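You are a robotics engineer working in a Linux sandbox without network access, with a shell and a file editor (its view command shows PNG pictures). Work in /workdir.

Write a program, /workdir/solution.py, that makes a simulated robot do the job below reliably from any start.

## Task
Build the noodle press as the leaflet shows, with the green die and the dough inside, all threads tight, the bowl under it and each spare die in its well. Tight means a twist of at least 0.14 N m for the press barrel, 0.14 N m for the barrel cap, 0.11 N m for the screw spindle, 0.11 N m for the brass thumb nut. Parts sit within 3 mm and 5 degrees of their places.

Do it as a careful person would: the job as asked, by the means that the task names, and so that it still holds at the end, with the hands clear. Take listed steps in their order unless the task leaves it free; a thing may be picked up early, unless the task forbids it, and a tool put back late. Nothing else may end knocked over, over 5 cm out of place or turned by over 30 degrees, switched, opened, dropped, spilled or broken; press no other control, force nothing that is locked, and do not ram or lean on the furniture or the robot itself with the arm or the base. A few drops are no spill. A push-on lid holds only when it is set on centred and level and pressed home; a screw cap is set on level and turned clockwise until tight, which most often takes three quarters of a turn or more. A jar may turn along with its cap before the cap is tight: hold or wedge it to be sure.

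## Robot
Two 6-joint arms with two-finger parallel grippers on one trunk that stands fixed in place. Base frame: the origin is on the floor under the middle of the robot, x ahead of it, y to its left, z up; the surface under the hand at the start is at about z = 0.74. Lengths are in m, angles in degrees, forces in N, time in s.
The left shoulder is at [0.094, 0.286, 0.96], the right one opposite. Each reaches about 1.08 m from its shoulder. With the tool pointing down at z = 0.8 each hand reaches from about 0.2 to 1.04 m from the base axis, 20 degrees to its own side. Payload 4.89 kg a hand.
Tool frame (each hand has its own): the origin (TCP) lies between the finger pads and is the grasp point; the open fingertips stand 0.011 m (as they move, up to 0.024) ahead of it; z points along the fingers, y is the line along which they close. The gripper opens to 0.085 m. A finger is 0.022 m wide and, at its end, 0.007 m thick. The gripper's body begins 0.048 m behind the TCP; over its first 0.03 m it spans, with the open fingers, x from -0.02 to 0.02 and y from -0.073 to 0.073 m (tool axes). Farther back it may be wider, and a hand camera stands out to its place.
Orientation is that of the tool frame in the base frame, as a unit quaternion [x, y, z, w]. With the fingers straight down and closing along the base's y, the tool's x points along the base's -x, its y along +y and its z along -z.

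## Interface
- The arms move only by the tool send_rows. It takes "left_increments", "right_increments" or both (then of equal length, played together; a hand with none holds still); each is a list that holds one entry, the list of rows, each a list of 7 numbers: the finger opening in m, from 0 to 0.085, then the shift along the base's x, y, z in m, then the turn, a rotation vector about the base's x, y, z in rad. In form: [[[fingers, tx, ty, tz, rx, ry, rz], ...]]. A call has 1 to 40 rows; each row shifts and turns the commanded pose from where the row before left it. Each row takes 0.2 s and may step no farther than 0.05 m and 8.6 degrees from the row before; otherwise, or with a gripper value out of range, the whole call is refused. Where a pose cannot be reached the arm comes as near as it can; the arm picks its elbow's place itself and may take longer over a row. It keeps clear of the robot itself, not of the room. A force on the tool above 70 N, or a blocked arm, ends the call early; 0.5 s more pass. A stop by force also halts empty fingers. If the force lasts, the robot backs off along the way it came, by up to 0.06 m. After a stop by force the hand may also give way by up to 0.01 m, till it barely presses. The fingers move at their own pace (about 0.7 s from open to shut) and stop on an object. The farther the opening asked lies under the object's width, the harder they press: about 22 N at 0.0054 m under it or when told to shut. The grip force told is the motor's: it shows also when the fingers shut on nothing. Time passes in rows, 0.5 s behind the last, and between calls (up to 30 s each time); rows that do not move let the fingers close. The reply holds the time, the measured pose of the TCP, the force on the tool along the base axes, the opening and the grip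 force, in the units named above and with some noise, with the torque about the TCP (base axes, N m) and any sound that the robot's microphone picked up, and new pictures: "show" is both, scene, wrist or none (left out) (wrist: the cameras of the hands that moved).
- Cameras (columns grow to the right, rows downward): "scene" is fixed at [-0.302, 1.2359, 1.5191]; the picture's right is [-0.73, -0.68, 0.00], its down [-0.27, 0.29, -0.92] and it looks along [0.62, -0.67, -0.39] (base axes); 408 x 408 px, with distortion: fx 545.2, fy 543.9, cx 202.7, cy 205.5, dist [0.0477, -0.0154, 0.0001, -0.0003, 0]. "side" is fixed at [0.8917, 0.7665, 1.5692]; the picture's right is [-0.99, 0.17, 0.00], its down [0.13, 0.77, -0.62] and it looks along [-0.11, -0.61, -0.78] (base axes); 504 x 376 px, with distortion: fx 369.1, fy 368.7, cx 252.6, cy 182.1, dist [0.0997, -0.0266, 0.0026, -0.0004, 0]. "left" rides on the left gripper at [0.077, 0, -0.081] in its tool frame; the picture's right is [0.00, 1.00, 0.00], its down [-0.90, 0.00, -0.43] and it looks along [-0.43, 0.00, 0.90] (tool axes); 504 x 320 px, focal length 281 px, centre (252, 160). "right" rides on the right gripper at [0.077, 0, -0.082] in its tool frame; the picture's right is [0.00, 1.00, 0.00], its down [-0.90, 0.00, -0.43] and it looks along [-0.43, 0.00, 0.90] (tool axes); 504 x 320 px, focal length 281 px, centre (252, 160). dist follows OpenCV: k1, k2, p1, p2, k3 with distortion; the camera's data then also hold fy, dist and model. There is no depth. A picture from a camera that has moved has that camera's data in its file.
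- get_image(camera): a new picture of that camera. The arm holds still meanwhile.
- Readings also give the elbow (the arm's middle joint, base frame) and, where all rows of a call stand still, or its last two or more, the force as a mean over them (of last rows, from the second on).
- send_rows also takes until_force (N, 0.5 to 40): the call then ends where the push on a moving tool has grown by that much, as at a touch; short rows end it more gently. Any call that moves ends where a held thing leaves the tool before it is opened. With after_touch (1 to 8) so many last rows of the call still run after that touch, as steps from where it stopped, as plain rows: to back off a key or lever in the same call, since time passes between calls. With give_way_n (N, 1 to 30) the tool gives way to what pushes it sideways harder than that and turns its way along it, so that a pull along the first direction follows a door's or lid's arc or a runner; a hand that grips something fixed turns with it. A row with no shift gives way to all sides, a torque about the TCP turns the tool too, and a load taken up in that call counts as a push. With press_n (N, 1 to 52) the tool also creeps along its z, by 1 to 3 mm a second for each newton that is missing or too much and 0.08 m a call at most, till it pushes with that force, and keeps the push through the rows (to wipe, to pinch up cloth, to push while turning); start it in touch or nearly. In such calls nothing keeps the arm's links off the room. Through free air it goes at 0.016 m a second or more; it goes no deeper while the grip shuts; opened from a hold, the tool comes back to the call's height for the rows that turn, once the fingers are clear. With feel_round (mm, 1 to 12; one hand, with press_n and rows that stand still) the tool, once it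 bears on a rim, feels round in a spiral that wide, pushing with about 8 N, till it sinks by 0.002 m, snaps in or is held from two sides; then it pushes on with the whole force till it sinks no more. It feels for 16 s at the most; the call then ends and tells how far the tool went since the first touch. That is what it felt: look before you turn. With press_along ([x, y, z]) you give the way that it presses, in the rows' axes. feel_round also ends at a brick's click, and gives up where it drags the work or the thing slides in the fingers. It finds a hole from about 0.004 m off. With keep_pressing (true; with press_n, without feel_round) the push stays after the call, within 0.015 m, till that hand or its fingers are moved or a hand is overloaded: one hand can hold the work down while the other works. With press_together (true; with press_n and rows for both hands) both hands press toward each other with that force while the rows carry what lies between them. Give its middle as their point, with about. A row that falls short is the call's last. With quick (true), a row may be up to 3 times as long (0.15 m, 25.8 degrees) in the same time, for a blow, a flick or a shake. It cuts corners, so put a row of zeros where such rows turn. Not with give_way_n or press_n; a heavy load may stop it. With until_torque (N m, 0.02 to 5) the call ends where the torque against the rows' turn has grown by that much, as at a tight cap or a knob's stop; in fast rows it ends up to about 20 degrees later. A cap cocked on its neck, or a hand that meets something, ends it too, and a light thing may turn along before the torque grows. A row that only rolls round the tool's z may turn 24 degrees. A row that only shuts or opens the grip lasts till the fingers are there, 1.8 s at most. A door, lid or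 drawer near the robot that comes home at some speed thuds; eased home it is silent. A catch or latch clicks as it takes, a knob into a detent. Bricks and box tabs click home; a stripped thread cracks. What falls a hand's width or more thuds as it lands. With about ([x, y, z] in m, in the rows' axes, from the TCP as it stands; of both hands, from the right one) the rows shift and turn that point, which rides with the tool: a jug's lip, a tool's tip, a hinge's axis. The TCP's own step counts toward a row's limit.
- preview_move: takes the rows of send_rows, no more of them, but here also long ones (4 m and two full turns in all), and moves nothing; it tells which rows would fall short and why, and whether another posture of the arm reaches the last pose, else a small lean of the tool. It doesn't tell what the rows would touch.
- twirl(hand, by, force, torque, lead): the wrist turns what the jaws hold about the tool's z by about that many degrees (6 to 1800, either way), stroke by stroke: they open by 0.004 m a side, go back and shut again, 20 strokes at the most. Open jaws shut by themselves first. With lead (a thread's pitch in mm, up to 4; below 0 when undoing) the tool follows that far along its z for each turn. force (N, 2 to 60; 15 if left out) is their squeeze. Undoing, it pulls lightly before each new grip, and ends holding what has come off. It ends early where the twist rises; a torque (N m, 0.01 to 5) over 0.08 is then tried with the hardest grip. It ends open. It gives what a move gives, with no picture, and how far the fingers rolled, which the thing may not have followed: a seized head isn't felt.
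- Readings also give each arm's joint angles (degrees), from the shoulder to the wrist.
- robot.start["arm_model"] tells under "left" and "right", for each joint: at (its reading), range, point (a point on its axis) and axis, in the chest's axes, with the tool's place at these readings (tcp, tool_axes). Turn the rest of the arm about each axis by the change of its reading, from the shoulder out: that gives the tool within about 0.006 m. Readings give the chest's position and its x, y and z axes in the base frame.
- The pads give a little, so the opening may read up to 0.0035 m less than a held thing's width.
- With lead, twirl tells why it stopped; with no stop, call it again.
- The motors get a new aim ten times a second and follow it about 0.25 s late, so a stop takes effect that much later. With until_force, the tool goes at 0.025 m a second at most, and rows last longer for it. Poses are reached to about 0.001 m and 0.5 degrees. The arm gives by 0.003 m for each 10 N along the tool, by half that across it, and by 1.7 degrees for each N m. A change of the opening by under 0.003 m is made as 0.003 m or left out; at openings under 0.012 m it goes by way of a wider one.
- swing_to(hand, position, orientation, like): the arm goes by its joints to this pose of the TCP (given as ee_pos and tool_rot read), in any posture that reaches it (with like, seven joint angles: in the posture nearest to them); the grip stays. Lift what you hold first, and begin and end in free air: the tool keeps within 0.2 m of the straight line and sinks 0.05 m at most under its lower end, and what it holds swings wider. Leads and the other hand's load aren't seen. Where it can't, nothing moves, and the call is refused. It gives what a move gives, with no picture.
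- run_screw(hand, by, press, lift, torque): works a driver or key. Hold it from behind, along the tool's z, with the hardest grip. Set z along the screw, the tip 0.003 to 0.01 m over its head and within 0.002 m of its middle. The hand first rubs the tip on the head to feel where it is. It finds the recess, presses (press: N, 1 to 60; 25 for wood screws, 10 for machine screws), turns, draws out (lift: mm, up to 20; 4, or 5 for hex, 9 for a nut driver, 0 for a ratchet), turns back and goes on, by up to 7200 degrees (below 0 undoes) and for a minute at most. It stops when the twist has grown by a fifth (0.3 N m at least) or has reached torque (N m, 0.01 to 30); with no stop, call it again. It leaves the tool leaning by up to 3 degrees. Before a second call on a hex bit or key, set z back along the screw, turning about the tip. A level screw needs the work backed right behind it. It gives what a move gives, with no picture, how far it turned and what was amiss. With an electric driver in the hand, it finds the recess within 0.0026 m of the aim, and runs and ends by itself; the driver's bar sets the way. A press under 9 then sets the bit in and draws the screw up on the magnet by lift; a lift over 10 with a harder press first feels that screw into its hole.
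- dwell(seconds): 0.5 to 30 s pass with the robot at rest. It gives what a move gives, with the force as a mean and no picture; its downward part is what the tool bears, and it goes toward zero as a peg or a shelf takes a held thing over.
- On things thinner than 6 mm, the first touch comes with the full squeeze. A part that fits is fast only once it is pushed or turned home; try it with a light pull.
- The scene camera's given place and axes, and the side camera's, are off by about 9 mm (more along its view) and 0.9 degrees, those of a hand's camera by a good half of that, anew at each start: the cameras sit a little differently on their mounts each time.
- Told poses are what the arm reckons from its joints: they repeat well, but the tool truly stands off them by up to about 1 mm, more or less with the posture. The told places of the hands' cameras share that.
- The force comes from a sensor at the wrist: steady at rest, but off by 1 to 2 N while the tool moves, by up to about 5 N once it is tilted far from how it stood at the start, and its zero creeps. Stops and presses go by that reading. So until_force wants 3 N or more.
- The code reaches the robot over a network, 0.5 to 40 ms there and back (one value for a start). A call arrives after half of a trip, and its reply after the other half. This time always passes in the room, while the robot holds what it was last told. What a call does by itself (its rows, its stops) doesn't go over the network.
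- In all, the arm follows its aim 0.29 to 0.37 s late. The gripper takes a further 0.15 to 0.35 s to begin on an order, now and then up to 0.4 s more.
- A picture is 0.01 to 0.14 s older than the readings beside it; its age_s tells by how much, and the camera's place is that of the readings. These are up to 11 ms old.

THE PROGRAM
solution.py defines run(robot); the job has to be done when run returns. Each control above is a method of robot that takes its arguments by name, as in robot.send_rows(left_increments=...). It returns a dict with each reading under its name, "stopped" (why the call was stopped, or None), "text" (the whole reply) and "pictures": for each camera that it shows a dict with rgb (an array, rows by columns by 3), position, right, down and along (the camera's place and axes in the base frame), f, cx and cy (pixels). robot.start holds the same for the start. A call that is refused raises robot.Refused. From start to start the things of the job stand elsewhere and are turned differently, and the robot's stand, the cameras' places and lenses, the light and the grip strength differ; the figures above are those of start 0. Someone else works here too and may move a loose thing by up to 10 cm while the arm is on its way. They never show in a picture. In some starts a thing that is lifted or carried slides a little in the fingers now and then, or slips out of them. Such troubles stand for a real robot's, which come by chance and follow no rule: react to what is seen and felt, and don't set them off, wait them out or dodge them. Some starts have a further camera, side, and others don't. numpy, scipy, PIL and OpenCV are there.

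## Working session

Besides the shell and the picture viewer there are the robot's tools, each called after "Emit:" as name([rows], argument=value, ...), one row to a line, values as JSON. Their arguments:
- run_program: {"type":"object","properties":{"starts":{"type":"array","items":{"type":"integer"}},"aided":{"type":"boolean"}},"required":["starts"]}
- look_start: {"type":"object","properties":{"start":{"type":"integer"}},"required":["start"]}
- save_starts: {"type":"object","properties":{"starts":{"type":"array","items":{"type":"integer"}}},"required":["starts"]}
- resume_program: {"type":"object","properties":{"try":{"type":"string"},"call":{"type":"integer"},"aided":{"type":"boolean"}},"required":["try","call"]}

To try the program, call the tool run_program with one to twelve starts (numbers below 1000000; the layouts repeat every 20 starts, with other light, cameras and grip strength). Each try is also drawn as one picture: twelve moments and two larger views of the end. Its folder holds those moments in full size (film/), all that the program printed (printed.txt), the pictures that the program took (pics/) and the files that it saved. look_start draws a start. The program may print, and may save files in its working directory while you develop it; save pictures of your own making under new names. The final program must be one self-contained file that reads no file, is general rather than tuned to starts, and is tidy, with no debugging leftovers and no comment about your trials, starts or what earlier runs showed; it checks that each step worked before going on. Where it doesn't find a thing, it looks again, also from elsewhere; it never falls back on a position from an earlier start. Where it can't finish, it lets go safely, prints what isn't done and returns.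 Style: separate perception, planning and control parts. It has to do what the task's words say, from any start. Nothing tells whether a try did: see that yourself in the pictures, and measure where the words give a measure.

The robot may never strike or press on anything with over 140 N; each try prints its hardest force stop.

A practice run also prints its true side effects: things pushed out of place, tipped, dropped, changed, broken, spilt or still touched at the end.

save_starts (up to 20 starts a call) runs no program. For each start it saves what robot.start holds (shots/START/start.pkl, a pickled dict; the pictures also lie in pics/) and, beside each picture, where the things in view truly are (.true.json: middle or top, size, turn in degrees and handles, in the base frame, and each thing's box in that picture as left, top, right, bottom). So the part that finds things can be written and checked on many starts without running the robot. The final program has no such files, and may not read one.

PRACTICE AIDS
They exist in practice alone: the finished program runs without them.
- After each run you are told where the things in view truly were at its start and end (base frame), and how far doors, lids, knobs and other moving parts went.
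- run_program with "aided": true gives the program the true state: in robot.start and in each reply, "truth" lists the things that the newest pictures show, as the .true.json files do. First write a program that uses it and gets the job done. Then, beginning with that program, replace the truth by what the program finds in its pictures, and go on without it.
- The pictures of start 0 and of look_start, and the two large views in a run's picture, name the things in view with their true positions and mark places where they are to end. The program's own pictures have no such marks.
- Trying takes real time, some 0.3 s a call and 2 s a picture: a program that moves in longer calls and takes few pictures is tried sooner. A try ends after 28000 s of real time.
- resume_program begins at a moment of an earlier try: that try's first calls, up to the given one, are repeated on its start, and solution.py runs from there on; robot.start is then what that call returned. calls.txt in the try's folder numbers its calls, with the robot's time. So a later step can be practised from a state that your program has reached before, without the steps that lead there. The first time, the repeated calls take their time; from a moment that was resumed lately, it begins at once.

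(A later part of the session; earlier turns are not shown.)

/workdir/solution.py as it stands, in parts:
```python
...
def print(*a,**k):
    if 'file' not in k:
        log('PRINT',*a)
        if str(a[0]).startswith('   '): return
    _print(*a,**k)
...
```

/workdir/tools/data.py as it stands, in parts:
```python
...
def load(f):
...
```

```bash
cd /workdir && cat src/60_plan.py src/65_leaflet.py src/70_arm.py
```

```text
# ----------------------------------------------------------------------------
# Planning: how to take a thing and by which legs to bring it to its berth
# ----------------------------------------------------------------------------
PUSH_OPENING = 0.06


@dataclass(eq=False)
class Grip:
    tool: np.ndarray        # the tool's pose in the thing's frame
    width: float
    ajar: float             # the opening with which the fingers come and go
    cost: float = 0.0


def grip_at(tips, axes, width, cost=0.0, slack=12 * MM):
    """The grip that brings the middle between the fingertips' ends to the point tips."""
    return Grip(pose(np.array(tips) - fingertip_reach(width) * axes[:, 2], axes), width, width + slack, cost)


@lru_cache(maxsize=None)
def grips_of(thing):
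    """The ways to hold a thing, the best first. The first is the one from straight above."""
    if thing is BOWL:
        return [grip_at((0, -52 * MM, 28 * MM), turn('x', 9.5) @ turn('y', lean) @ tool_axes(yaw), thing.width,
                        abs(lean) / 30, slack=16 * MM) for lean in (0, 15, -15, 30, -30) for yaw in (0, 180)]
    grips = [grip_at(thing.tips * UP, tool_axes(45 if thing is WHEEL else 0), thing.width, slack=11 * MM)]
    for (width, height), lean, depth in itertools.product(thing.waists, (15, 28, 42, 52, 65, 90, 115, 132), (10, 6, 3)):
        for axes in (tool_axes(0, lean), tool_axes(0, -lean)):
            cost = 0.5 + min(lean, 52) / 50 + lean / 400 + (10 - depth) / 8
            grips.append(grip_at((height * UP + depth * axes[:, 2]) * MM, axes, width * MM, cost))
    return sorted(grips, key=lambda grip: grip.cost)


@dataclass(eq=False)
class Berth:
    """A place to which a thing can be brought, with its way there from free air."""
    way: list               # poses in the support's frame
    support: Thing = None   # what it rests on, if not the table
    from_above: bool = False

    def poses(self, scene):
        return [scene.places[self.support] @ place for place in self.way] if self.support else self.way


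@dataclass
class Stance:
    """One arm's hold on a thing at one place. The spin turns the hold about the thing's axis."""
    space: Workspace
    grip: Grip
    spin: float
    cost: float

    def tool(self, place, in_hand=None):
        return place @ pose(rotation=turn('z', self.spin)) @ (self.grip.tool if in_hand is None else inverse(in_hand))


@dataclass
class Leg:
    pick: Stance
    berth: Berth


def backed(tool, distance):
    return shifted(tool, -distance * tool[:3, 2])


def table_berth(place):
    return Berth([raised(place, 0.025), place])


HOLDER_BERTH = Berth([pose(40 * MM * UP), pose(5 * MM * UP)], HOLDER)


class Planner:
    """Chooses arm and grip for a thing and, where no single leg will do, a place to put it down in between."""
    STEEPEST_LEAN = 68

    def __init__(self, scene, spaces):
        self.scene, self.spaces = scene, spaces

    def stance(self, space, thing, grip, way, in_hand=None, now=None):
        """The best spin for a hand that holds the thing all along a way and lets go at its end, or None."""
        spins = np.arange(0, 360, thing.period or 15)
        holds = np.array([Stance(space, grip, spin, 0).tool(np.eye(4), in_hand) for spin in spins])
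        tools = way[-1] @ holds
        beyond = pose(2 * MM * unit((way[-1][:3, 3] - space.kinematics.base) * [1, 1, 0]))
        phases = ([(place @ holds, grip.width) for place in reversed(way)]
                  + [(tools @ pose(-distance * UP), grip.ajar) for distance in (0, 0.01, 0.022)])
        fit = -tools[:, 2, 2] > np.cos(np.radians(self.STEEPEST_LEAN))
        costs = (np.abs(space.kinematics.solve(tools)[1]) / 150) ** 4 + 1.5 * (1 + tools[:, 2, 2])
        if now is not None:
            costs += 0.3 * (np.linalg.norm(tools[:, :3, :3] - now[:3, :3], axis=(1, 2)) > 0.18)
        for poses, _ in phases:
            if fit.any():
                fit &= space.reached(poses) & space.reached(beyond @ poses)
        for poses, opening in phases:
            if fit.any():
                gaps = space.gaps(poses[fit], opening, (thing,))
                costs[fit] += (np.clip(1 - gaps / 0.014, 0, 1) ** 3).sum(axis=1) / 25
                fit[fit] = gaps.min(axis=1) > 0.8 * MM
        if not fit.any() or self.in_own_way(thing, grip):
            return None
        best = np.flatnonzero(fit)[costs[fit].argmin()]
        stretch = np.linalg.norm((tools[best, :3, 3] - space.kinematics.base)[:2])
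        return Stance(space, grip, float(spins[best]), float(costs[best] + stretch))

    @staticmethod
    @lru_cache(maxsize=None)
    def in_own_way(thing, grip):
        """Whether the open hand would touch the very thing that it comes for."""
        points = hand_surface(round(grip.ajar, 3))[0]
        return min(thing.shape.distance(apply(backed(grip.tool, d), points)).min() for d in (0, 0.01, 0.02)) < 0

    def picks(self, thing, place, grips):
        """For each grip and arm that can take the thing at this place, the stance."""
        for grip, space in itertools.product(grips, self.spaces):
            stance = self.stance(space, thing, grip, [raised(place, 0.02), place])
            if stance:
                yield stance

    def best_leg(self, thing, picks, berths):
        best, least = None, np.inf
        for (rank, berth), pick in itertools.product(enumerate(berths), picks):
            cost = pick.cost + pick.grip.cost + 0.4 * rank
            if cost < least and (not berth.from_above or pick.grip is grips_of(thing)[0]):
                drop = self.stance(pick.space, thing, pick.grip, berth.poses(self.scene))
                if drop and cost + drop.cost < least:
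                    best, least = Leg(pick, berth), cost + drop.cost
        return best

    def direct_leg(self, thing, place, berths):
        grips = grips_of(thing)[:1] if berths[0].from_above else grips_of(thing)
        return self.best_leg(thing, list(self.picks(thing, place, grips)), berths)

    def free_spots(self, thing, near):
        """Points of the table with room for the thing and a hand, apart from each other, the handiest first."""
        spots = lattice(np.arange(0.40, 0.84, 0.02), steps(0.46, 0.02), [self.scene.table])
        room = np.full(len(spots), 0.1)
        for other, place in self.scene.places.items():
            for height in (0.004, 0.015, 0.03) if other is not thing else ():
                room = np.minimum(room, other.shape.distance(apply(inverse(place), spots + height * UP)))
        cells = np.round((spots[:, :2] - MAP_CORNER) / MAP_CELL).astype(int)
        inland = cv2.distanceTransform(self.scene.top, cv2.DIST_L2, 3)[cells[:, 1], cells[:, 0]] * MAP_CELL
        costs = np.linalg.norm(spots - near, axis=1) + np.abs(spots[:, 0] - 0.6) - 5 * room
        chosen = []
        for spot in (spots[i] for i in np.argsort(costs) if room[i] > thing.shape.radius + 0.015 and inland[i] > 0.1):
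            if all(np.linalg.norm(spot - other) > 0.09 for other in chosen):
                chosen.append(spot)
        return chosen[:8]

    def upright_stops(self, thing, near):
        if thing is SPINDLE:
            return [HOLDER_BERTH] if HOLDER in self.scene.places else []
        yaws = (0, 30, 60) if thing.period else (0,)
        return [table_berth(pose(spot, turn('z', yaw))) for spot in self.free_spots(thing, near) for yaw in yaws]

    def lying_stops(self, thing, near):
        return [table_berth(shifted(resting_pose(thing, 'lying', yaw), spot))
                for spot in (self.free_spots(thing, near) if thing.lying else ()) for yaw in (180, 135, 225, 90, 270)]

    def next_leg(self, thing, berths):
        """The first leg of the shortest chain that ends in one of the berths, or None."""
        place = self.scene.places[thing]
        leg = self.direct_leg(thing, place, berths)
        if leg:
            return leg
        picks = sorted(self.picks(thing, place, grips_of(thing)), key=lambda pick: pick.cost + pick.grip.cost)
        uprights = [stop for stop in self.upright_stops(thing, place[:3, 3])
                    if self.direct_leg(thing, stop.poses(self.scene)[-1], berths)]
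        for stop in uprights:
            leg = self.best_leg(thing, picks, [stop])
            if leg:
                return leg
        for stop in self.lying_stops(thing, place[:3, 3]) if uprights else ():
            leg = self.best_leg(thing, picks, [stop])
            if leg and self.direct_leg(thing, stop.way[-1], uprights[:2]):
                return leg
        return None

    def stop_for(self, space, load, grip, near):
        """A berth in which a thing that is in hand can be put down, or None."""
        stops = self.upright_stops(load.thing, near) + self.lying_stops(load.thing, near)
        return next((stop for stop in stops
                     if self.stance(space, load.thing, grip, stop.poses(self.scene), load.in_hand)), None)

    def bowl_push(self, spaces):
        """An arm and its tool poses for pushing the bowl against the pins with both fingers, or None."""
        start = apply(inverse(self.scene.places[STAND]), self.scene.places[BOWL][:3, 3])[1] / MM - 10
        leans = sorted(itertools.product(steps(24, 6), repeat=2), key=lambda pair: np.abs(pair).sum())
        for (first, last), space, yaw in itertools.product(leans, spaces, (90, 270)):
            tools = []
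            for y, lean in np.linspace((start, first), (5, last), int((5 - start) / 1.5) + 1):
                axes = turn('x', lean) @ tool_axes(yaw)
                touch = self.scene.on_stand((COLLAR_AT[0], y - 56), 63)
                tools.append(touch @ backed(pose(rotation=axes), fingertip_reach(PUSH_OPENING) - 15 * MM))
            if space.room([raised(tools[0], 0.03), *tools[::3], tools[-1]], PUSH_OPENING, (BOWL,)) > 1.5 * MM:
                return space, tools
        return None


# ----------------------------------------------------------------------------
# Planning: the leaflet's steps. Heights are those of a part's foot over the table, in millimetres
# ----------------------------------------------------------------------------
@dataclass
class Step:
    thing: Thing
    fitting: str            # how the part goes home
    at: tuple               # where on the stand
    entry: float            # from here it comes straight down
    touch: float            # here it first bears on the press, or is let go
    home: float
    pitch: float = 0.0

    def spot(self, height, y=0.0):
        return pose(np.array([self.at[0], self.at[1] + y, height]) * MM)

    @cached_property
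    def berths(self):
        if self.fitting == 'slide':
            return [Berth([self.spot(self.entry + 30, -100), self.spot(self.entry, -100), self.spot(self.entry, stop),
                           self.spot(self.home, stop)], STAND) for stop in (-25, -35, -45, -55)]
        lowest = self.touch if self.fitting == 'feed' else self.home
        return [Berth([self.spot(self.entry), self.spot(lowest)], STAND, from_above=True)]


STEPS = [*(Step(die, 'set', WELLS_AT[die.name], 34, 16, 16) for die in SPARE_DIES),
         Step(BOWL, 'slide', COLLAR_AT, 27, 20, 20),
         Step(GREEN_DIE, 'set', COLLAR_AT, 114, 97, 97),
         Step(BARREL, 'screw', COLLAR_AT, 124, 98.3, 89, pitch=3),
         Step(DOUGH, 'feed', COLLAR_AT, 194, 158, 109),
         Step(PISTON, 'feed', COLLAR_AT, 194, 166.6, 151),
         Step(CAP, 'screw', COLLAR_AT, 194, 178.4, 169, pitch=3),
         Step(SPINDLE, 'screw', COLLAR_AT, 207, 192.8, 181, pitch=4),
         Step(WHEEL, 'key', COLLAR_AT, 279, 257, 247.7),
         Step(NUT, 'screw', COLLAR_AT, 279, 267.8, 260, pitch=1.3)]


# ----------------------------------------------------------------------------
# Control: one arm and its hand
# ----------------------------------------------------------------------------
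class Mishap(Exception):
    """A move or a check went wrong. The job looks again and tries anew."""


class Arm:
    """Sends rows to one arm and keeps its commanded pose, which every row builds on."""
    ROWS_PER_CALL = 40

    def __init__(self, robot, space):
        self.robot, self.space, self.side = robot, space, space.side
        self.camera = Camera()
        self.load, self.grip = None, None
        self.read(robot.start)
        self.aim = self.pose.copy()
        self.jaws = min(self.opening, FULLY_OPEN)

    def read(self, reply):
        self.pose = pose(reply[self.side + '_ee_pos'], Rotation.from_quat(reply[self.side + '_tool_rot']).as_matrix())
        self.opening = reply[self.side + '_opening']
        self.squeeze = reply[self.side + '_finger_force']
        return reply.get('stopped')

    def picture(self):
        return View(self.robot.get_image(camera=self.side)['pictures'][self.side], self.camera, self.pose, self.opening)

    def send(self, poses, **options):
        """Runs through the poses, one row each. Returns why the robot stopped early, or None."""
        for first in range(0, len(poses), self.ROWS_PER_CALL):
            rows, aim = [], self.aim
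            for target in poses[first:first + self.ROWS_PER_CALL]:
                step = [*(target[:3, 3] - aim[:3, 3]), *rotation_between(aim, target)]
                rows.append([float(value) for value in (self.jaws, *step)])
                aim = target
            stopped = self.read(self.robot.send_rows(**{self.side + '_increments': [rows]}, **options))
            self.aim = self.pose.copy() if stopped or 'press_n' in options else aim
            if stopped:
                return stopped
        return None

    def holds(self, thing, grip):
        """Whether the fingers stand as they should on this thing. Only a picture tells that of a soft one."""
        return bool(thing.squash) or (abs(self.opening - grip.width) < 2.4 * MM and self.squeeze > 3)

    def check_load(self):
        if self.load and not self.holds(self.load.thing, self.grip):
            raise Mishap(f'the {self.load.thing.name} left the fingers')

    def follow(self, poses):
        """Runs through free air and comes to rest at the last pose."""
        stopped = self.send([*poses, poses[-1]])
        self.check_load()
        if stopped or np.linalg.norm(self.pose[:3, 3] - self.aim[:3, 3]) > 6 * MM:
            self.aim = self.pose.copy()
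            raise Mishap(f'the {self.side} arm fell short: {stopped}')

    def glide(self, goal, stride=0.015):
        self.follow(self.space.line(self.aim, goal, stride))

    def travel(self, goal):
        """Goes to the goal by a way that is clear of all known things."""
        width = self.grip.width if self.load else max(self.opening, self.jaws)
        route = self.space.route(self.aim, goal, width, self.load)
        if route is None:
            raise Mishap(f'the {self.side} arm has no clear way')
        self.follow(route or [goal])

    def probe(self, poses, force):
        """Runs slowly through the poses until the tool touches something. Returns whether it did."""
        stopped = self.send(poses, until_force=force)
        self.check_load()
        return stopped is not None

    def feel_toward(self, goal, force=3.0, stride=1.5 * MM):
        return self.probe(self.space.line(self.aim, goal, stride), force)

    def feel_round(self, force, millimetres):
        """Presses down and circles on a rim until the load sinks in."""
        self.send([self.aim] * 3, press_n=force, feel_round=millimetres, press_along=[0, 0, -1])
        self.check_load()

    def turn_pressing(self, degrees, force):
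        self.send([turned_about(self.aim, self.aim[:3, 3], turn('z', degrees * part)) for part in (0.5, 1)],
                  press_n=force)
        self.check_load()

    def set_jaws(self, opening):
        self.jaws = min(opening, FULLY_OPEN)
        if self.send([self.aim] * 5):
            self.send([self.aim] * 5)

    def release(self, opening):
        self.load, self.grip = None, None
        self.set_jaws(opening)

    def twirl(self, degrees, pitch, torque=None):
        """Turns what is between the fingers. Returns how far they rolled and whether the twist ended the turn."""
        options = {'torque': torque} if torque else {}
        reply = self.robot.twirl(hand=self.side, by=degrees, force=20, lead=float(np.sign(degrees) * pitch), **options)
        stopped = self.read(reply)
        self.aim, self.jaws = self.pose.copy(), min(self.opening, FULLY_OPEN)
        return abs(reply['fingers rolled']), bool(stopped) and 'twist' in stopped


class Arms:
    """Both arms. One of them is out over the table at a time; the other waits at its side."""

    def __init__(self, robot, scene):
        chest = np.array(robot.start['chest position'])
        self.both = [Arm(robot, Workspace(side, Kinematics(robot.start['arm_model'][side], chest), scene))
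                     for side in ('left', 'right')]
        self.scene, self.out = scene, None

    def park(self, arm):
        arm.travel(pose([0.35, 0.55 * arm.space.sign, self.scene.table + 0.3], tool_axes(0)))

    def use(self, space):
        """Hands over to the arm of that workspace."""
        if self.out and self.out.space is not space:
            self.park(self.out)
        self.out = next(arm for arm in self.both if arm.space is space)
        return self.out

    def in_turn(self):
        """Both arms, the one that is out first."""
        return sorted(self.both, key=lambda arm: arm is not self.out)
```

```bash
cd /workdir && cat src/75_lookout.py src/80_fitter.py src/90_job.py
```

```text
# ----------------------------------------------------------------------------
# Control: moving the cameras and keeping the scene up to date
# ----------------------------------------------------------------------------
class Lookout:
    FOUND = 0.40            # the score from which a search has found a thing
    CONFIRMED = 0.50        # the support from which a thing is where it was expected
    SURVEY = [(0.42, 0.12, None), (0.42, 0.44, None), (0.68, 0.44, None), (0.68, 0.13, None),
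              (0.90, 0.12, 160), (0.90, 0.42, 160)]
    ROUND_THE_STAND = [(135, -20, -0.05, 0.05), (135, 0, 0, 0), (45, 0, 0, 0), (0, 20, -0.08, 0.02),
                       (-45, 0, 0, 0), (-90, 0, -0.07, 0.06), (-135, 0, 0, 0)]

    def __init__(self, arms, scene):
        self.arms, self.scene = arms, scene

    def views_from(self, arm, tools, clearance=0.02):
        """Pictures from those of the tool poses that the arm can get to."""
        self.arms.use(arm.space)
        views = []
        for tool in tools:
            if tool is not None and arm.space.room([tool], arm.opening, load=arm.load) > clearance:
                arm.travel(tool)
                views.append(self.picture(arm))
        return views

    def picture(self, arm):
        if arm.load:
            self.scene.put(arm.load.thing, arm.pose @ arm.load.in_hand)
        return arm.picture()

    def survey(self, offset=0.0):
        """Pictures of the whole table from above, each arm taking its own half."""
        views = []
        for arm in self.arms.in_turn():
            tools, space = [], arm.space
            for x, y, back in self.SURVEY:
                eye = np.array([x - offset, (y - offset) * space.sign, self.scene.table + 0.41])
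                axes = (tool_axes(space.kinematics.outward(eye - [0.1, 0, 0]) + back * space.sign, -22) if back
                        else tool_axes(0, -15))
                choices = [pose(eye + rise * UP - axes @ CAMERA_AT, axes) for rise in (0, 0.03, 0.06)]
                tools.append(next((t for t in choices if space.room([t], arm.opening, load=arm.load) > 0.02), None))
            views += self.views_from(arm, tools)
        return views

    def begin(self):
        """Finds the stand and the leaflet, calibrates both cameras on the stand, then finds the loose things."""
        scene, views = self.scene, []
        for arm in self.arms.both:
            arm.set_jaws(FULLY_OPEN)
        self.arms.park(self.arms.both[1])
        for offset in (0.0, 0.05, -0.03):
            views += self.survey(offset)
            for arm in self.arms.both:
                arm.camera.learn_wood([view for view in views if view.camera is arm.camera])
            scene.top = table_top(views, scene.table)
            if self.spot(views, STAND):
                break
        else:
            raise Mishap('the stand is nowhere to be seen')
        leaflet, score = find_leaflet(views, scene)
        if score > 0.8:
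            scene.put(LEAFLET, leaflet)
        for arm in self.arms.in_turn():
            self.calibrate(arm)
        if LEAFLET in scene.places:
            scene.put(LEAFLET, locate(views, LEAFLET, leaflet, scene, Leeway(0.012, 2.0)).place)
        for thing in LOOSE_THINGS:
            if not self.spot(views, thing, ('lying',) if thing in (BARREL, SPINDLE) else ('upright',)):
                scene.lost[thing] = None

    def calibrate(self, arm):
        kinematics = arm.space.kinematics
        for _ in range(4):
            over = self.scene.on_stand((-20, 0), 160)[:3, 3]
            spoke = (over - kinematics.base) * [1, 1, 0]
            over -= unit(spoke) * max(0.0, np.linalg.norm(spoke) - 0.85)
            views = self.views_from(arm, [pose(over + out * unit(spoke) + rise * UP,
                                               tool_axes(kinematics.outward(over) + yaw * arm.space.sign, lean))
                                          for yaw, lean, out, rise in self.ROUND_THE_STAND])
            place, supports = calibrate(arm.camera, views, self.scene)
            if len(supports) >= 4 and min(supports) > 0.55:
                self.scene.put(STAND, place)
                arm.camera.calibrated = True
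                return
            arm.camera.mount = np.eye(4)
            self.scene.lose(STAND)
            self.find(STAND)
        raise Mishap(f'the {arm.side} camera could not be calibrated')

    def spot(self, views, thing, postures=None):
        """Searches the pictures for a thing and enters it in the scene. Returns whether it was found."""
        if thing is LEAFLET:
            place, score = find_leaflet(views, self.scene)
            score -= 0.4
        else:
            place, score = search(views, thing, self.scene, postures or thing.postures)
        if score >= self.FOUND:
            self.scene.put(thing, raised(place, self.scene.table - place[2, 3]) if thing is STAND else place)
        return score >= self.FOUND

    def find(self, thing):
        """Looks for a lost thing: first from over its last place, then all over the table."""
        last, views = self.scene.lost[thing], []
        if last is not None:
            point = np.array([*last[:2], self.scene.table])
            for arm, yaw in itertools.product(self.arms.in_turn(), (0, 120)):
                tool = arm.space.vantage(point, 0.36, arm.opening, arm.load, yaw)
                if tool is not None:
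                    views += self.views_from(arm, [tool])
                    if self.spot(views, thing):
                        return True
        for offset in (0.0, 0.05):
            views += self.survey(offset)
            for other in list(self.scene.lost):
                self.spot(views, other)
            if thing not in self.scene.lost:
                return True
        return False

    def find_lost(self, *needed):
        """Finds all that has gone astray. A thing that is not needed is given up after one search."""
        while self.scene.lost:
            thing = STAND if STAND in self.scene.lost else next(iter(self.scene.lost))
            if not self.find(thing):
                if thing is STAND or thing in needed:
                    raise Mishap(f'the {thing.name} is nowhere to be seen')
                del self.scene.lost[thing]

    def look(self, arm, target=None):
        """Takes a picture, measures the target in it, and notes which of the things in view have gone."""
        scene, view = self.scene, self.picture(arm)
        for thing, place in list(scene.places.items()):
            if thing in scene.mounted or thing in scene.lost or (arm.load and thing is arm.load.thing):
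                continue
            if thing is target or self.in_plain_view(view, thing, place):
                sighting = locate([view], thing, place, scene, resting_leeway(thing, place, 6 * MM))
                if sighting.support < (self.CONFIRMED if thing is target else 0.8 * self.CONFIRMED):
                    scene.lose(thing)
                elif thing is target:
                    scene.put(thing, sighting.place)
        return view

    def in_plain_view(self, view, thing, place):
        ray = thing.middle(place) - view.eye
        return (np.linalg.norm(ray) < 0.4 and angle_between(ray, -UP) < 55
                and Outline(view, thing, place, self.scene).seen > (0.45 if thing is STAND else 0.7))

    def held(self, view, load):
        """The load's pose in the tool frame as the picture shows it, or None where it does not."""
        axes = view.tool[:3, :3] @ turn('x', 90)
        sighting = locate([view], load.thing, view.tool @ load.in_hand, self.scene,
                          Leeway(8 * MM, 14.0, axes, lift=0.5 * MM, tilt=0.5))
        return inverse(view.tool) @ sighting.place if sighting.support > 0.4 else None


# ----------------------------------------------------------------------------
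# Control: taking parts, carrying them and fitting them
# ----------------------------------------------------------------------------
class Fitter:
    TORQUE = 0.26

    def __init__(self, arms, scene, planner, lookout):
        self.arms, self.scene, self.planner, self.lookout = arms, scene, planner, lookout
        self.first_sight = None

    def approach(self, thing, berths):
        """Hovers over the thing until it is seen where the plan has it. Returns the leg."""
        for _ in range(5):
            if thing not in self.scene.places:
                self.scene.lost.setdefault(thing, None)
            self.lookout.find_lost(thing)
            leg, expected = self.planner.next_leg(thing, berths), self.scene.places[thing]
            if leg is None:
                raise Mishap(f'there is no way to bring the {thing.name} to its place')
            arm = self.arms.use(leg.pick.space)
            arm.jaws = leg.pick.grip.ajar
            arm.travel(arm.space.hover(leg.pick.tool(expected), arm.jaws))
            self.lookout.look(arm, thing)
            if not self.scene.lost and level_distance(expected, self.scene.places[thing]) < 3.5 * MM:
                return leg
        raise Mishap(f'the {thing.name} is not where it seems to be')

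    def take(self, thing, berths):
        """Grips the thing and lifts it a little. Returns the berth for which it was taken."""
        leg = self.approach(thing, berths)
        arm, grip, place = self.arms.out, leg.pick.grip, self.scene.places[thing]
        tool = leg.pick.tool(place)
        arm.glide(backed(tool, min(0.03, np.linalg.norm(arm.aim[:3, 3] - tool[:3, 3]))))
        if arm.feel_toward(tool, force=5.0, stride=4 * MM):
            raise Mishap(f'the fingers met something on their way to the {thing.name}')
        arm.set_jaws(grip.width - thing.squash if thing.squash else 0.0)
        load = Load(thing, shifted(inverse(grip.tool), (inverse(arm.pose) @ tool)[:3, 3] * [1, 0, 1]))
        self.first_sight = self.lookout.held(self.lookout.picture(arm), load)
        if not arm.holds(thing, grip) or self.first_sight is None:
            arm.set_jaws(grip.ajar)
            raise Mishap(f'the fingers missed the {thing.name}')
        arm.load, arm.grip = load, grip
        arm.glide(raised(arm.aim, 0.02), stride=0.008)
        return leg.berth

    def note_slide(self, view):
        """Corrects the load's pose in the hand where the picture shows that it has slid since it was last seen."""
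        load = self.arms.out.load
        sight = self.lookout.held(view, load)
        if sight is None:
            raise Mishap(f'the {load.thing.name} is not where it was in the fingers')
        if outline_gap(view, load.thing, view.tool @ self.first_sight, view.tool @ sight, self.scene) > 1.6:
            load.in_hand, self.first_sight = sight @ inverse(self.first_sight) @ load.in_hand, sight

    def hover_over(self, berth):
        """Brings the load, by sight, to where the berth's way begins. Returns the tool's poses along that way."""
        for _ in range(6):
            carrier = self.arms.out
            self.lookout.find_lost()
            arm, load = self.arms.use(carrier.space), carrier.load
            way = berth.poses(self.scene)
            stance = self.planner.stance(arm.space, load.thing, arm.grip, way, load.in_hand, arm.aim)
            if stance is None:
                raise Mishap(f'the {load.thing.name} cannot be brought in as it is held')
            goal = stance.tool(way[0], load.in_hand)
            if np.linalg.norm(goal - arm.aim) < 0.15 and np.linalg.norm((goal - arm.aim)[:3, 3]) < 0.012:
                arm.glide(goal)
            else:
                arm.travel(goal)
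            self.note_slide(self.lookout.look(arm, berth.support))
            tools = [stance.tool(place, load.in_hand) for place in berth.poses(self.scene)] if not self.scene.lost else []
            if tools and np.linalg.norm((tools[0] - goal)[:3, 3]) < 2.5 * MM:
                arm.glide(tools[0])
                return tools
        raise Mishap(f'the {load.thing.name} could not be lined up')

    def let_go(self, place):
        """Opens the fingers, enters the part at this place and draws back."""
        arm = self.arms.out
        thing, ajar = arm.load.thing, arm.grip.ajar
        arm.release(ajar)
        self.scene.put(thing, place)
        self.draw_back()

    def draw_back(self):
        arm = self.arms.out
        arm.glide(arm.space.hover(arm.aim, arm.jaws))

    def put_down(self, berth):
        """Puts the load on the table or into the holder."""
        arm = self.arms.out
        thing, tool = arm.load.thing, self.hover_over(berth)[-1]
        arm.feel_toward(raised(tool, 0 if thing is DOUGH else -3 * MM))
        if berth.support and arm.pose[2, 3] > tool[2, 3] + 0.015:
            arm.feel_round(5, 3)
            arm.feel_toward(raised(arm.aim, tool[2, 3] - arm.aim[2, 3] - 3 * MM))
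        if arm.pose[2, 3] > tool[2, 3] + 4 * MM:
            raise Mishap(f'the {thing.name} met something before it was down')
        self.let_go(shifted(berth.poses(self.scene)[-1], (arm.pose - tool)[:3, 3] * [1, 1, 0]))

    def fetch(self, step):
        """Carries a part, by as many legs as it needs, to over its place. Returns the tool's poses on the way in."""
        for _ in range(6):
            berth = self.take(step.thing, step.berths)
            if berth in step.berths:
                return self.hover_over(berth)
            self.put_down(berth)
        raise Mishap(f'the {step.thing.name} does not get to its place')

    def foot(self):
        """The height of the load's foot over the table, in millimetres."""
        arm = self.arms.out
        return ((arm.pose @ arm.load.in_hand)[2, 3] - self.scene.table) / MM

    def lower_to(self, height, force=3.0):
        """Lowers the load until its foot is at that height or touches. Returns whether it touched."""
        arm = self.arms.out
        return arm.feel_toward(raised(arm.aim, (height - self.foot()) * MM), force)

    def home_of(self, step):
        return self.scene.places[STAND] @ step.spot(step.home)

    def set(self, step):
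        """Sets a die into its recess."""
        self.fetch(step)
        self.lower_to(step.home - 3)
        if self.foot() > step.home + 1.6:
            self.arms.out.feel_round(6, 4)
        if self.foot() > step.home + 2.6:
            raise Mishap(f'the {step.thing.name} does not go in')
        self.let_go(self.home_of(step))

    def feed(self, step):
        """Lowers a part into the barrel as far as the fingers allow and lets it go."""
        self.fetch(step)
        if self.lower_to(step.touch) and step.thing is not DOUGH:
            self.arms.out.feel_round(5, 3)
            self.lower_to(step.touch)
        if self.foot() > step.touch + 7:
            raise Mishap(f'the {step.thing.name} does not go in')
        self.let_go(self.home_of(step))

    def key(self, step):
        """Lowers the wheel on to the square and turns it until it sinks."""
        arm = self.fetch(step) and self.arms.out
        self.lower_to(step.home - 3)
        if self.foot() > step.touch + 8:
            arm.feel_round(4, 3)
            self.lower_to(step.home - 3)
        bearing_height = self.foot()
        way = 1 if arm.space.kinematics.roll(arm.aim) > 50 else -1
        for _ in range(22):
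            if self.foot() < max(step.home + 3, bearing_height - 3):
                break
            arm.turn_pressing(5 * way, 3)
        self.lower_to(step.home - 3, force=5.0)
        if self.foot() > step.home + 2.5:
            raise Mishap('the wheel does not go on to its square')
        place = self.home_of(step)
        self.let_go(pose(place[:3, 3], turn('z', bearing((arm.pose @ arm.load.in_hand)[:3, 0]))))

    def screw(self, step):
        """Sets a part on its thread and turns it until it is tight."""
        arm = self.fetch(step) and self.arms.out
        in_hand = arm.load.in_hand
        if np.linalg.norm(in_hand[:2, 3]) > 1.5 * MM or angle_between(in_hand[:3, 2], -UP) > 3:
            raise Mishap(f'the {step.thing.name} sits askew in the fingers')
        self.lower_to(step.touch - 4)
        if self.foot() > step.touch + 2.2:
            arm.feel_round(5, 3)
        if abs(self.foot() - step.touch) > 3.5:
            raise Mishap(f'the {step.thing.name} does not sit on its thread')
        needed, turned, tight = (step.touch - step.home) / step.pitch * 360, 0.0, False
        arm.load, arm.grip = None, None
        self.scene.put(step.thing, self.home_of(step))
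        while not tight and turned < needed + 700:
            rolled, tight = arm.twirl(int(np.clip(needed + 300 - turned, 360, 1800)), step.pitch, self.TORQUE)
            turned += max(rolled, 60)
        self.draw_back()
        if not tight or turned < 0.7 * needed:
            raise Mishap(f'the {step.thing.name} did not come tight in its place')

    def slide(self, step):
        """Brings the bowl in under the bridge, sets it down and pushes it against the pins."""
        if not self.bowl_in_lane(step):
            _, before, under, down = self.fetch(step)
            arm = self.arms.out
            if arm.feel_toward(before, 4.0, 4 * MM) or arm.feel_toward(under, 4.0, 4 * MM):
                raise Mishap('the bowl met something on its way in')
            arm.feel_toward(raised(down, -3 * MM))
            place = arm.pose @ arm.load.in_hand
            self.let_go(pose([*place[:2, 3], self.home_of(step)[2, 3]]))
        push = self.planner.bowl_push([arm.space for arm in self.arms.in_turn()])
        if push is None:
            raise Mishap('there is no room to push the bowl home')
        arm, tools = self.arms.use(push[0]), push[1]
        arm.jaws = PUSH_OPENING
        arm.travel(raised(tools[0], 0.03))
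        if arm.feel_toward(tools[0], 5.0, 4 * MM):
            raise Mishap('the fingers met something behind the bowl')
        arm.probe(tools, 3.0)
        self.scene.put(BOWL, self.home_of(step))
        reached = int(np.argmin([np.linalg.norm(tool - arm.aim) for tool in tools]))
        arm.follow(tools[max(reached - 6, 0):reached][::-1] or tools[:1])
        self.draw_back()

    def bowl_in_lane(self, step):
        """Whether the bowl stands on the board in line with its place."""
        if BOWL not in self.scene.places:
            return False
        x, y, z = (inverse(self.home_of(step)) @ self.scene.places[BOWL])[:3, 3] / MM
        return abs(x) < 12 and -70 < y < 5 and abs(z) < 5


# ----------------------------------------------------------------------------
# The job: every step is done, checked, and tried anew if it went wrong
# ----------------------------------------------------------------------------
class Job:
    TABLE = 0.74
    ATTEMPTS = 7

    def __init__(self, robot):
        self.scene = Scene(self.TABLE)
        self.arms = Arms(robot, self.scene)
        self.planner = Planner(self.scene, [arm.space for arm in self.arms.both])
        self.lookout = Lookout(self.arms, self.scene)
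        self.fitter = Fitter(self.arms, self.scene, self.planner, self.lookout)

    def build(self):
        self.lookout.begin()
        for step in STEPS:
            self.insist(step)

    def insist(self, step):
        for _ in range(self.ATTEMPTS):
            try:
                self.free_hands()
                getattr(self.fitter, step.fitting)(step)
                self.confirm(step)
                self.scene.mounted.append(step.thing)
                return
            except Mishap as mishap:
                print(f'{step.thing.name}: {mishap}')
                self.recover()
        raise Mishap(f'the {step.thing.name} could not be fitted')

    def confirm(self, step):
        """Measures in a picture that the part is in its place."""
        scene, thing, arm = self.scene, step.thing, self.arms.out
        if thing is DOUGH:
            arm.travel(arm.space.vantage(scene.on_stand(step.at, 181)[:3, 3], 0.13, arm.opening))
        view = self.lookout.look(arm, STAND)
        home = pose(self.fitter.home_of(step)[:3, 3], scene.places[thing][:3, :3])
        leeway = Leeway(5 * MM) if step.fitting in ('set', 'slide') else Leeway(1 * MM, 6.0 * bool(thing.period), lift=0.01)
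        sighting = locate([view], thing, home, scene, leeway)
        error = (sighting.place - home)[:3, 3] / MM
        print('   confirm', thing.name, np.round(error, 1), round(sighting.support, 2), round(sighting.seen, 2))
        scene.put(thing, home)

    def still_holds(self, arm):
        return arm.holds(arm.load.thing, arm.grip) and not (
            arm.load.thing.squash and self.lookout.held(self.lookout.picture(arm), arm.load) is None)

    def recover(self):
        """Notes a part that has been dropped, and draws the hand out of where it got stuck."""
        for arm in self.arms.both:
            if arm.load and not self.still_holds(arm):
                self.scene.put(arm.load.thing, arm.pose @ arm.load.in_hand)
                self.scene.lose(arm.load.thing)
                arm.release(arm.grip.ajar)
        arm = self.arms.out
        arm.send(arm.space.line(arm.aim, raised(arm.aim, 0.02) if arm.load else arm.space.hover(arm.aim, arm.jaws), 0.01))

    def free_hands(self):
        """Puts down what a hand still holds."""
        for arm in self.arms.in_turn():
            if arm.load:
                self.arms.use(arm.space)
                self.lookout.find_lost()
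                stop = self.planner.stop_for(arm.space, arm.load, arm.grip, arm.pose[:3, 3])
                if stop is None:
                    raise Mishap(f'there is no place to put the {arm.load.thing.name} down')
                self.arms.use(arm.space)
                self.fitter.put_down(stop)

    def finish(self):
        self.free_hands()
        self.arms.park(self.arms.out)


def run(robot):
    job = Job(robot)
    try:
        job.build()
    except (Mishap, robot.Refused) as failure:
        print('Stopped:', failure)
    job.finish()
    undone = [step.thing.name for step in STEPS if step.thing not in job.scene.mounted]
    print('Not done: ' + ', '.join(undone) if undone else 'The noodle press is built.')
```

```bash
cd /workdir && cat dev/trace.py build.py; ls runs | tail -30; ls runs/020_start121 runs/020_start121/pics | head -40
```

```text
# ---- dev tracing (aided runs): logs to log.txt, pickles views ----
import pickle, time, traceback, functools
LOG=open('log.txt','w'); TRUTH={}; REC=[]; T0=time.time(); CALLS=[0]
NAMES={'noodle press stand':STAND,'enamel bowl':BOWL,'green noodle die':GREEN_DIE,'white noodle die':WHITE_DIE,'orange noodle die':ORANGE_DIE,'blue noodle die':BLUE_DIE,'rice dough':DOUGH,'brass piston':PISTON,'red hand wheel':WHEEL,'press barrel':BARREL,'barrel cap':CAP,'screw spindle':SPINDLE,'brass thumb nut':NUT,'green saucer':SAUCER,'spindle holder':HOLDER,'leaflet':LEAFLET}
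np.set_printoptions(precision=1,suppress=True,linewidth=200)
def log(*a): print(f'[{CALLS[0]}]',*a,file=LOG,flush=True)
_print=print
def print(*a,**k):
    if 'file' not in k:
        log('PRINT',*a)
        if str(a[0]).startswith('   '): return
    _print(*a,**k)
def terr(thing,place):
    t=TRUTH.get(thing)
    if t is None or thing is LEAFLET: return ''
    e=(apply(place,[0,0,thing.height/2])-t['centre'])*1e3
    return f"err{e} tilt {angle_between(place[:3,2],UP):.0f}/{t['tilt']}"
class Spy:
    def __init__(s,r): s.r=r; s.start=r.start; s.Refused=r.Refused
    def __getattr__(s,n):
        def f(**k):
            CALLS[0]+=1; r=getattr(s.r,n)(**k)
            if n=='get_image':
                TRUTH.clear(); TRUTH.update({NAMES[t['name']]:t for t in r.get('truth',[])}); log('pic',k['camera'])
            else:
                side='left' if 'left_increments' in k or k.get('hand')=='left' else 'right'
                o={a:b for a,b in k.items() if 'incre' not in a}
                extra=[l[:160] for l in r['text'].split('\n') if l and not l.startswith(('left','right','chest','clock','truth','stopped'))]
                log(n,side,o,len(k.get(side+'_increments',[[]])[0]),np.array(r[side+'_ee_pos'])*1e3-[0,0,740],'F',np.array(r[side+'_ft_force']),'open',round(r[side+'_opening']*1e3,1),r[side+'_finger_force'],(r['stopped'] or '')[:150],*extra)
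            return r
        return f
_locate=locate; DEPTH=[0]
def locate(views,thing,guess,scene,leeway):
    s=_locate(views,thing,guess,scene,leeway)
    if not DEPTH[0]: log(f'   locate {thing.name} sup {s.support:.2f} seen {s.seen:.2f} moved {(thing.middle(s.place)-thing.middle(guess))*1e3} {np.degrees(np.linalg.norm(rotation_between(guess,s.place))):.1f}°',terr(thing,s.place))
    return s
def quiet(f,show):
    def g(*a,**k):
        DEPTH[0]+=1
        try: r=f(*a,**k)
        finally: DEPTH[0]-=1
        log('  ',f.__name__,show(a,r)); return r
    return g
search=quiet(search,lambda a,r:f'{a[1].name} score {r[1]:.2f} '+(f'{r[0][:3,3]*1e3} {terr(a[1],r[0])}' if r[0] is not None else ''))
calibrate=quiet(calibrate,lambda a,r:f'{np.array(r[1])*100} {a[0].mount[:3,3]*1e3}')
find_leaflet=quiet(find_leaflet,lambda a,r:f'{r[1]:.2f}')
outline_gap=quiet(outline_gap,lambda a,r:f'{r:.2f}')
def traced(cls,name):
    f=getattr(cls,name)
    def g(self,*a,**k):
        log('>>',name,*[getattr(x,'name',None) or getattr(getattr(x,'thing',None),'name','') for x in a],f't={time.time()-T0:.0f}')
        return f(self,*a,**k)
    setattr(cls,name,g)
for n in('take','hover_over','put_down','let_go'): traced(Fitter,n)
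for n in('insist','confirm','recover'): traced(Job,n)
traced(Lookout,'find')
_picture=Lookout.picture
def picture(self,arm):
    v=_picture(self,arm); sc=self.scene
    REC.append(dict(call=CALLS[0],side=arm.side,told=v.told,f=v.focal,c=v.centre,tool=v.tool,opening=v.opening,mount=arm.camera.mount,wood=arm.camera.wood,places={t.name:p for t,p in sc.places.items()},mounted=[t.name for t in sc.mounted],load=arm.load and (arm.load.thing.name,arm.load.in_hand),truth={t.name:d for t,d in TRUTH.items()},top=None))
    return v
Lookout.picture=picture
_run=run
def run(robot):
    try: _run(Spy(robot))
    except Exception: log(traceback.format_exc()); _print(traceback.format_exc()[-700:])
    pickle.dump(REC,open('rec.pkl','wb')); _print('calls',CALLS[0],'s',round(time.time()-T0))
import sys,glob
s=''.join(open(f).read() for f in sorted(glob.glob('/workdir/src/*.py')))
for f in sys.argv[1:]: s+='\n\n'+open(f).read()
open('/workdir/solution.py','w').write(s.rstrip()+'\n')
compile(s,'solution.py','exec')
009_start10
010_start10
011_start10
012_start10
013_start10
014_start10
015_start10
016_start100
016_start101
016_start102
016_start103
016_start104
016_start105
016_start106
016_start107
016_start108
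016_start109
017_start110
018_start110
019_start110
020_start120
020_start121
020_start122
020_start123
020_start124
020_start125
020_start126
020_start127
020_start128
020_start129
runs/020_start121:
calls.txt
film
film.png
log.txt
pics
printed.txt
rec.pkl
solution.py

runs/020_start121/pics:
000_left.json
000_left.png
000_right.json
000_right.png
000_scene.json
000_scene.png
000_side.json
000_side.png
006_left.json
006_left.png
009_left.json
009_left.png
011_left.json
011_left.png
014_left.json
014_left.png
017_left.json
017_left.png
019_left.json
019_left.png
023_right.json
023_right.png
026_right.json
026_right.png
028_right.json
028_right.png
031_right.json
031_right.png
034_right.json
```

```bash
cd /workdir && for s in 121 122; do echo == $s; grep -n ">> insist" runs/020_start$s/log.txt | head -3; awk '/>> insist/{f=1} f' runs/020_start$s/log.txt | cut -c1-210 | head -48; done
```

```text
== 121
77:[57] >> insist orange die t=140
[57] >> insist orange die t=140
[57] >> take orange die  t=140
[58] send_rows left {} 23 [351.  549.1 303.1] F [-0.5 -0.2  0.7] open 85.3 0.1 
[59] send_rows right {} 19 [478.6 -66.   91. ] F [-0.2  0.   0.5] open 53.2 0.1 
[60] pic right
[60]    locate orange die sup 0.73 seen 1.00 moved [-1.2 -0.6  0. ] 0.0° err[-0.1  0.7 -0.1] tilt 0/0
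[60]    locate white die sup 0.75 seen 1.00 moved [-1.  -0.6  0. ] 0.0° err[-0.3  0.4 -0.1] tilt 0/0
[61] send_rows right {} 6 [478.1 -66.7  61.7] F [ 0.1 -0.3  0.2] open 53.2 0.1 
[62] send_rows right {'until_force': 5.0} 10 [477.6 -66.8  31.6] F [-0.3 -0.3  0.7] open 53.2 0.0 
[63] send_rows right {} 5 [477.5 -66.1  35.3] F [-2.1 -1.3 10.8] open 0.0 28.3 
[64] pic right
[64]    locate orange die sup 0.45 seen 0.76 moved [-3.5 -2.2  7. ] 0.3° err[-5.   0.1  6.9] tilt 0/0
[65] send_rows right {} 5 [477.3 -66.2  35.2] F [-0.1 -0.2  0.5] open 53.2 0.1 
[65] PRINT orange die: the fingers missed the orange die
[65] >> recover t=163
[66] send_rows right {} 8 [477.6 -66.5  91.6] F [-0.2 -0.6  0.3] open 53.2 0.2 
[66] >> take orange die  t=164
[67] send_rows right {} 9 [477.4 -66.5  91.7] F [-0.3 -0.3  1. ] open 53.2 0.0 
[68] pic right
[68]    locate orange die sup 0.73 seen 1.00 moved [ 1.3 -0.9 -0. ] 0.0° err[ 0.2  0.8 -0.1] tilt 0/0
[68]    locate white die sup 0.73 seen 1.00 moved [-1.1 -0.7  0. ] 0.0° err[-0.4  0.3 -0.1] tilt 0/0
[69] send_rows right {} 6 [479.1 -68.   61.8] F [ 0.  -0.8  0.5] open 53.2 0.1 
[70] send_rows right {'until_force': 5.0} 10 [479.  -67.5  31.5] F [-0.3 -0.1  0.7] open 53.2 0.1 
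[71] send_rows right {} 5 [478.8 -67.5  35.2] F [-1.9 -1.  10. ] open 0.0 27.6 
[72] pic right
[72]    locate orange die sup 0.71 seen 0.74 moved [-0.4 -0.9  1.3] 2.9° err[-1.3  0.2  1.2] tilt 3/0
[73] send_rows right {} 5 [478.8 -67.6  35.4] F [ 0.  -0.7  0.5] open 53.2 0.0 
[73] PRINT orange die: the fingers missed the orange die
[73] >> recover t=176
[74] send_rows right {} 9 [479.2 -67.   91.6] F [-0.3 -0.5  0.2] open 53.2 0.1 
[74] >> take orange die  t=178
[75] send_rows right {} 9 [479.  -67.   91.8] F [-0.4 -0.6  0.8] open 53.2 0.0 
[76] pic right
[76]    locate orange die sup 0.73 seen 1.00 moved [-0.1  1.7 -0. ] 0.0° err[ 0.2  0.4 -0.1] tilt 0/0
[76]    locate white die sup 0.76 seen 1.00 moved [-1.1 -1.   0. ] 0.0° err[-0.3  0.  -0.1] tilt 0/0
[77] send_rows right {} 6 [478.8 -66.   61.4] F [-0.2 -0.4  0.8] open 53.2 0.0 
[78] send_rows right {'until_force': 5.0} 10 [479.5 -65.7  31.4] F [-0.1 -0.1  0.4] open 53.2 0.0 
[79] send_rows right {} 5 [479.4 -65.9  35.2] F [-2.3 -1.3 11.2] open 0.0 27.9 
[80] pic right
[80]    locate orange die sup 0.40 seen 0.75 moved [-1.1 -0.9  0.5] 5.6° err[-2.9  0.4  0.4] tilt 6/0
[81] send_rows right {} 5 [479.4 -66.   34.8] F [-0.1 -0.3  0.4] open 53.6 0.0 
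[81] PRINT orange die: the fingers missed the orange die
[81] >> recover t=188
[82] send_rows right {} 8 [478.9 -66.1  92. ] F [-0.3 -0.6  0.4] open 53.6 0.0 
[82] >> take orange die  t=190
[83] send_rows right {} 9 [479.  -65.8  91.8] F [-0.3 -0.6  1. ] open 53.6 0.2 
[84] pic right
[84]    locate orange die sup 0.74 seen 1.00 moved [ 2.  -1.2 -0. ] 0.0° err[ 0.2  0.2 -0.1] tilt 0/0
== 122
77:[57] >> insist orange die t=154
[57] >> insist orange die t=154
[57] >> take orange die  t=154
[58] send_rows left {} 22 [349.6 548.3 303. ] F [ 0.6 -0.2  0. ] open 85.3 0.0 
[59] send_rows right {} 20 [ 812.9 -271.1   91. ] F [0.2 0.5 0.4] open 53.2 0.0 
[60] pic right
[60]    locate green die sup 0.73 seen 1.00 moved [ 0.5  0.4 -0. ] 0.0° err[ 1.1  0.3 -0. ] tilt 0/0
[60]    locate orange die sup 0.74 seen 1.00 moved [-0.1  0.2 -0. ] 0.0° err[1.  0.7 0. ] tilt 0/0
[60]    locate blue die sup 0.77 seen 0.81 moved [-0.8  0.8  0. ] 0.0° err[ 0.1  0.6 -0.1] tilt 0/0
[61] send_rows right {} 6 [ 812.9 -271.2   60.3] F [0.2 0.5 0.7] open 53.2 0.0 
[62] send_rows right {'until_force': 5.0} 10 [ 813.1 -271.2   30.6] F [ 0.  -0.2  0.7] open 53.2 0.0 
[63] send_rows right {} 5 [ 813.1 -271.2   30.7] F [-0.4  0.   1. ] open 42.0 44.4 
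[64] pic right
[64]    locate orange die sup 0.63 seen 0.77 moved [ 1.2 -0.  -2. ] 0.3° err[ 2.3 -0.2 -2. ] tilt 0/0
[65] send_rows right {} 6 [ 813.2 -271.2   50.9] F [0.5 0.6 0.1] open 42.0 45.3 
[65] >> hover_over  t=175
[66] send_rows right {} 23 [834.3 -67.9  67.6] F [0.  0.9 0.2] open 42.0 44.9 
[67] pic right
[67]    locate stand sup 0.64 seen 0.35 moved [-1.4 -0.4 -0. ] 0.1° err[ 0.6  0.6 -0. ] tilt 0/0
[67]    locate orange die sup 0.76 seen 0.82 moved [-0.8 -1.3 -1.9] 18.6° err[-0.5 -0.4 -1.9] tilt 19/0
[67]    outline_gap 6.91
[67] PRINT orange die: the orange die cannot be brought in as it is held
[67] >> recover t=182
[68] send_rows right {} 5 [834.1 -67.9  87.4] F [ 0.2  0.5 -0.6] open 42.0 44.6 
[68] >> put_down  t=184
[68] >> hover_over  t=184
[69] send_rows right {} 22 [610.    5.9  56.4] F [ 0.6 -0.4  0. ] open 42.0 44.5 
[70] pic right
[70]    locate white die sup 0.69 seen 0.85 moved [-0.8 -0.2  0. ] 0.0° err[ 1.7  0.5 -0.4] tilt 0/0
[70]    locate orange die sup 0.66 seen 0.83 moved [ 1.9  1.1 -4. ] 3.3° err[-0.1  0.3 -3.1] tilt 3/19
[70]    outline_gap 1.07
[71] send_rows right {} 2 [610.    5.9  56.5] F [ 0.6 -0.5  0.1] open 42.0 45.0 
[72] send_rows right {'until_force': 3.0} 21 [610.2   6.2  35. ] F [ 0.7 -0.3  1. ] open 42.0 44.6 stopped in row 18 (right hand): the force on the tool changed by as much as was asked; the commanded pose now l
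[72] PRINT orange die: the orange die met something before it was down
[72] >> recover t=196
[73] send_rows right {} 5 [610.1   6.3  54.9] F [ 0.6  0.3 -0.6] open 42.0 45.0 
[73] >> put_down  t=198
[73] >> hover_over  t=198
[74] send_rows right {} 17 [570.  -14.5  53.8] F [ 0.7 -0.4  0.1] open 42.0 44.8 
[75] pic right
[75]    locate orange die sup 0.68 seen 0.84 moved [ 1.9  1.1 -3.8] 3.1° err[ 0.1 -0.1 -3.7] tilt 3/19
[75]    outline_gap 1.05
[76] send_rows right {} 2 [570.1 -14.6  53.9] F [ 0.4  0.  -0.1] open 42.0 45.0 
[77] send_rows right {'until_force': 3.0} 21 [569.9 -14.4  34.9] F [ 0.9 -0.7  0.8] open 42.0 44.5 stopped in row 16 (right hand): the force on the tool changed by as much as was asked; the commanded pose now l
[77] PRINT orange die: the orange die met something before it was down
[77] >> recover t=207
[78] send_rows right {} 5 [569.7 -14.4  54.8] F [ 0.6 -0.5 -0.3] open 42.0 45.1 
[78] >> put_down  t=208
[78] >> hover_over  t=208
```

```bash
cd /workdir && cat tools/lib.py tools/data.py | head -60; python3 - <<'E'
import pickle,numpy as np
for s in range(120,130):
    R=pickle.load(open(f'runs/020_start{s}/rec.pkl','rb'))
    r=[r for r in R if 'orange die' in r['places']][0]
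    print(s, r['truth'].get('orange die',{}).get('centre'), np.round(r['places']['orange die'][:3,3],4), np.round(r['places']['stand'][:3,3],4))
E
grep -n "fingertip_reach" runs/020_start121/solution.py | head
```

```text
import glob,pickle,sys,time,json
for _f in sorted(glob.glob('/workdir/src/*.py')): exec(compile(open(_f).read(),_f,'exec'))
np.set_printoptions(precision=3,suppress=True,linewidth=200)
exec(open('/workdir/tools/lib.py').read())
NAMES={'noodle press stand':STAND,'enamel bowl':BOWL,'green noodle die':GREEN_DIE,'white noodle die':WHITE_DIE,'orange noodle die':ORANGE_DIE,'blue noodle die':BLUE_DIE,'rice dough':DOUGH,'brass piston':PISTON,'red hand wheel':WHEEL,'press barrel':BARREL,'barrel cap':CAP,'screw spindle':SPINDLE,'brass thumb nut':NUT,'green saucer':SAUCER,'spindle holder':HOLDER,'leaflet':LEAFLET}
def load(f):
    out,truth,model=pickle.load(open(f,'rb')); cams={s:Camera() for s in('left','right')}
    V={(t,s):[View(o[2],cams[s],o[3],o[4]) for o in out if o[0]==t and o[1]==s] for t in('survey','calib','leaflet') for s in cams}
    for s in cams: cams[s].learn_wood(V['survey',s])
    T={NAMES[t['name']]:t for t in truth}
    for o in out:
        if len(o)>5:
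            for t in o[5]: T.setdefault(NAMES[t['name']],t)
    return V,cams,T
def grid(ims,cols,out):
    while len(ims)%cols: ims.append(np.zeros_like(ims[0]))
    cv2.imwrite(out,np.vstack([np.hstack(ims[i:i+cols]) for i in range(0,len(ims),cols)]))
FILES=sorted(glob.glob('/workdir/runs/016*/data.pkl'))
120 [0.794, -0.318, 0.746] [ 0.7955 -0.3187  0.7399] [0.795 0.075 0.74 ]
121 [0.477, -0.068, 0.746] [ 0.4781 -0.0667  0.7399] [0.6757 0.0606 0.74  ]
122 [0.812, -0.272, 0.746] [ 0.8131 -0.2715  0.74  ] [0.836 0.03  0.74 ]
123 [0.862, -0.013, 0.746] [ 0.8625 -0.0134  0.74  ] [ 0.6697 -0.0921  0.74  ]
124 [0.63, -0.456, 0.746] [ 0.6316 -0.4561  0.7399] [ 0.7178 -0.1239  0.74  ]
125 [0.781, -0.272, 0.746] [ 0.7811 -0.2718  0.7401] [0.7619 0.0902 0.74  ]
126 [0.71, -0.218, 0.746] [ 0.7101 -0.2182  0.7402] [ 0.7236 -0.0163  0.74  ]
127 [0.432, -0.222, 0.746] [ 0.4327 -0.2218  0.7399] [ 0.6961 -0.0623  0.74  ]
128 [0.618, -0.075, 0.746] [ 0.6201 -0.0757  0.74  ] [0.7799 0.0021 0.74  ]
129 [0.854, -0.35, 0.746] [ 0.853  -0.3516  0.7402] [ 0.7856 -0.123   0.74  ]
384:def fingertip_reach(opening):
391:    half, tip = opening / 2 / MM, fingertip_reach(opening) / MM
1137:    return Grip(pose(np.array(tips) - fingertip_reach(width) * axes[:, 2], axes), width, width + slack, cost)
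1315:                tools.append(touch @ backed(pose(rotation=axes), fingertip_reach(PUSH_OPENING) - 15 * MM))
```

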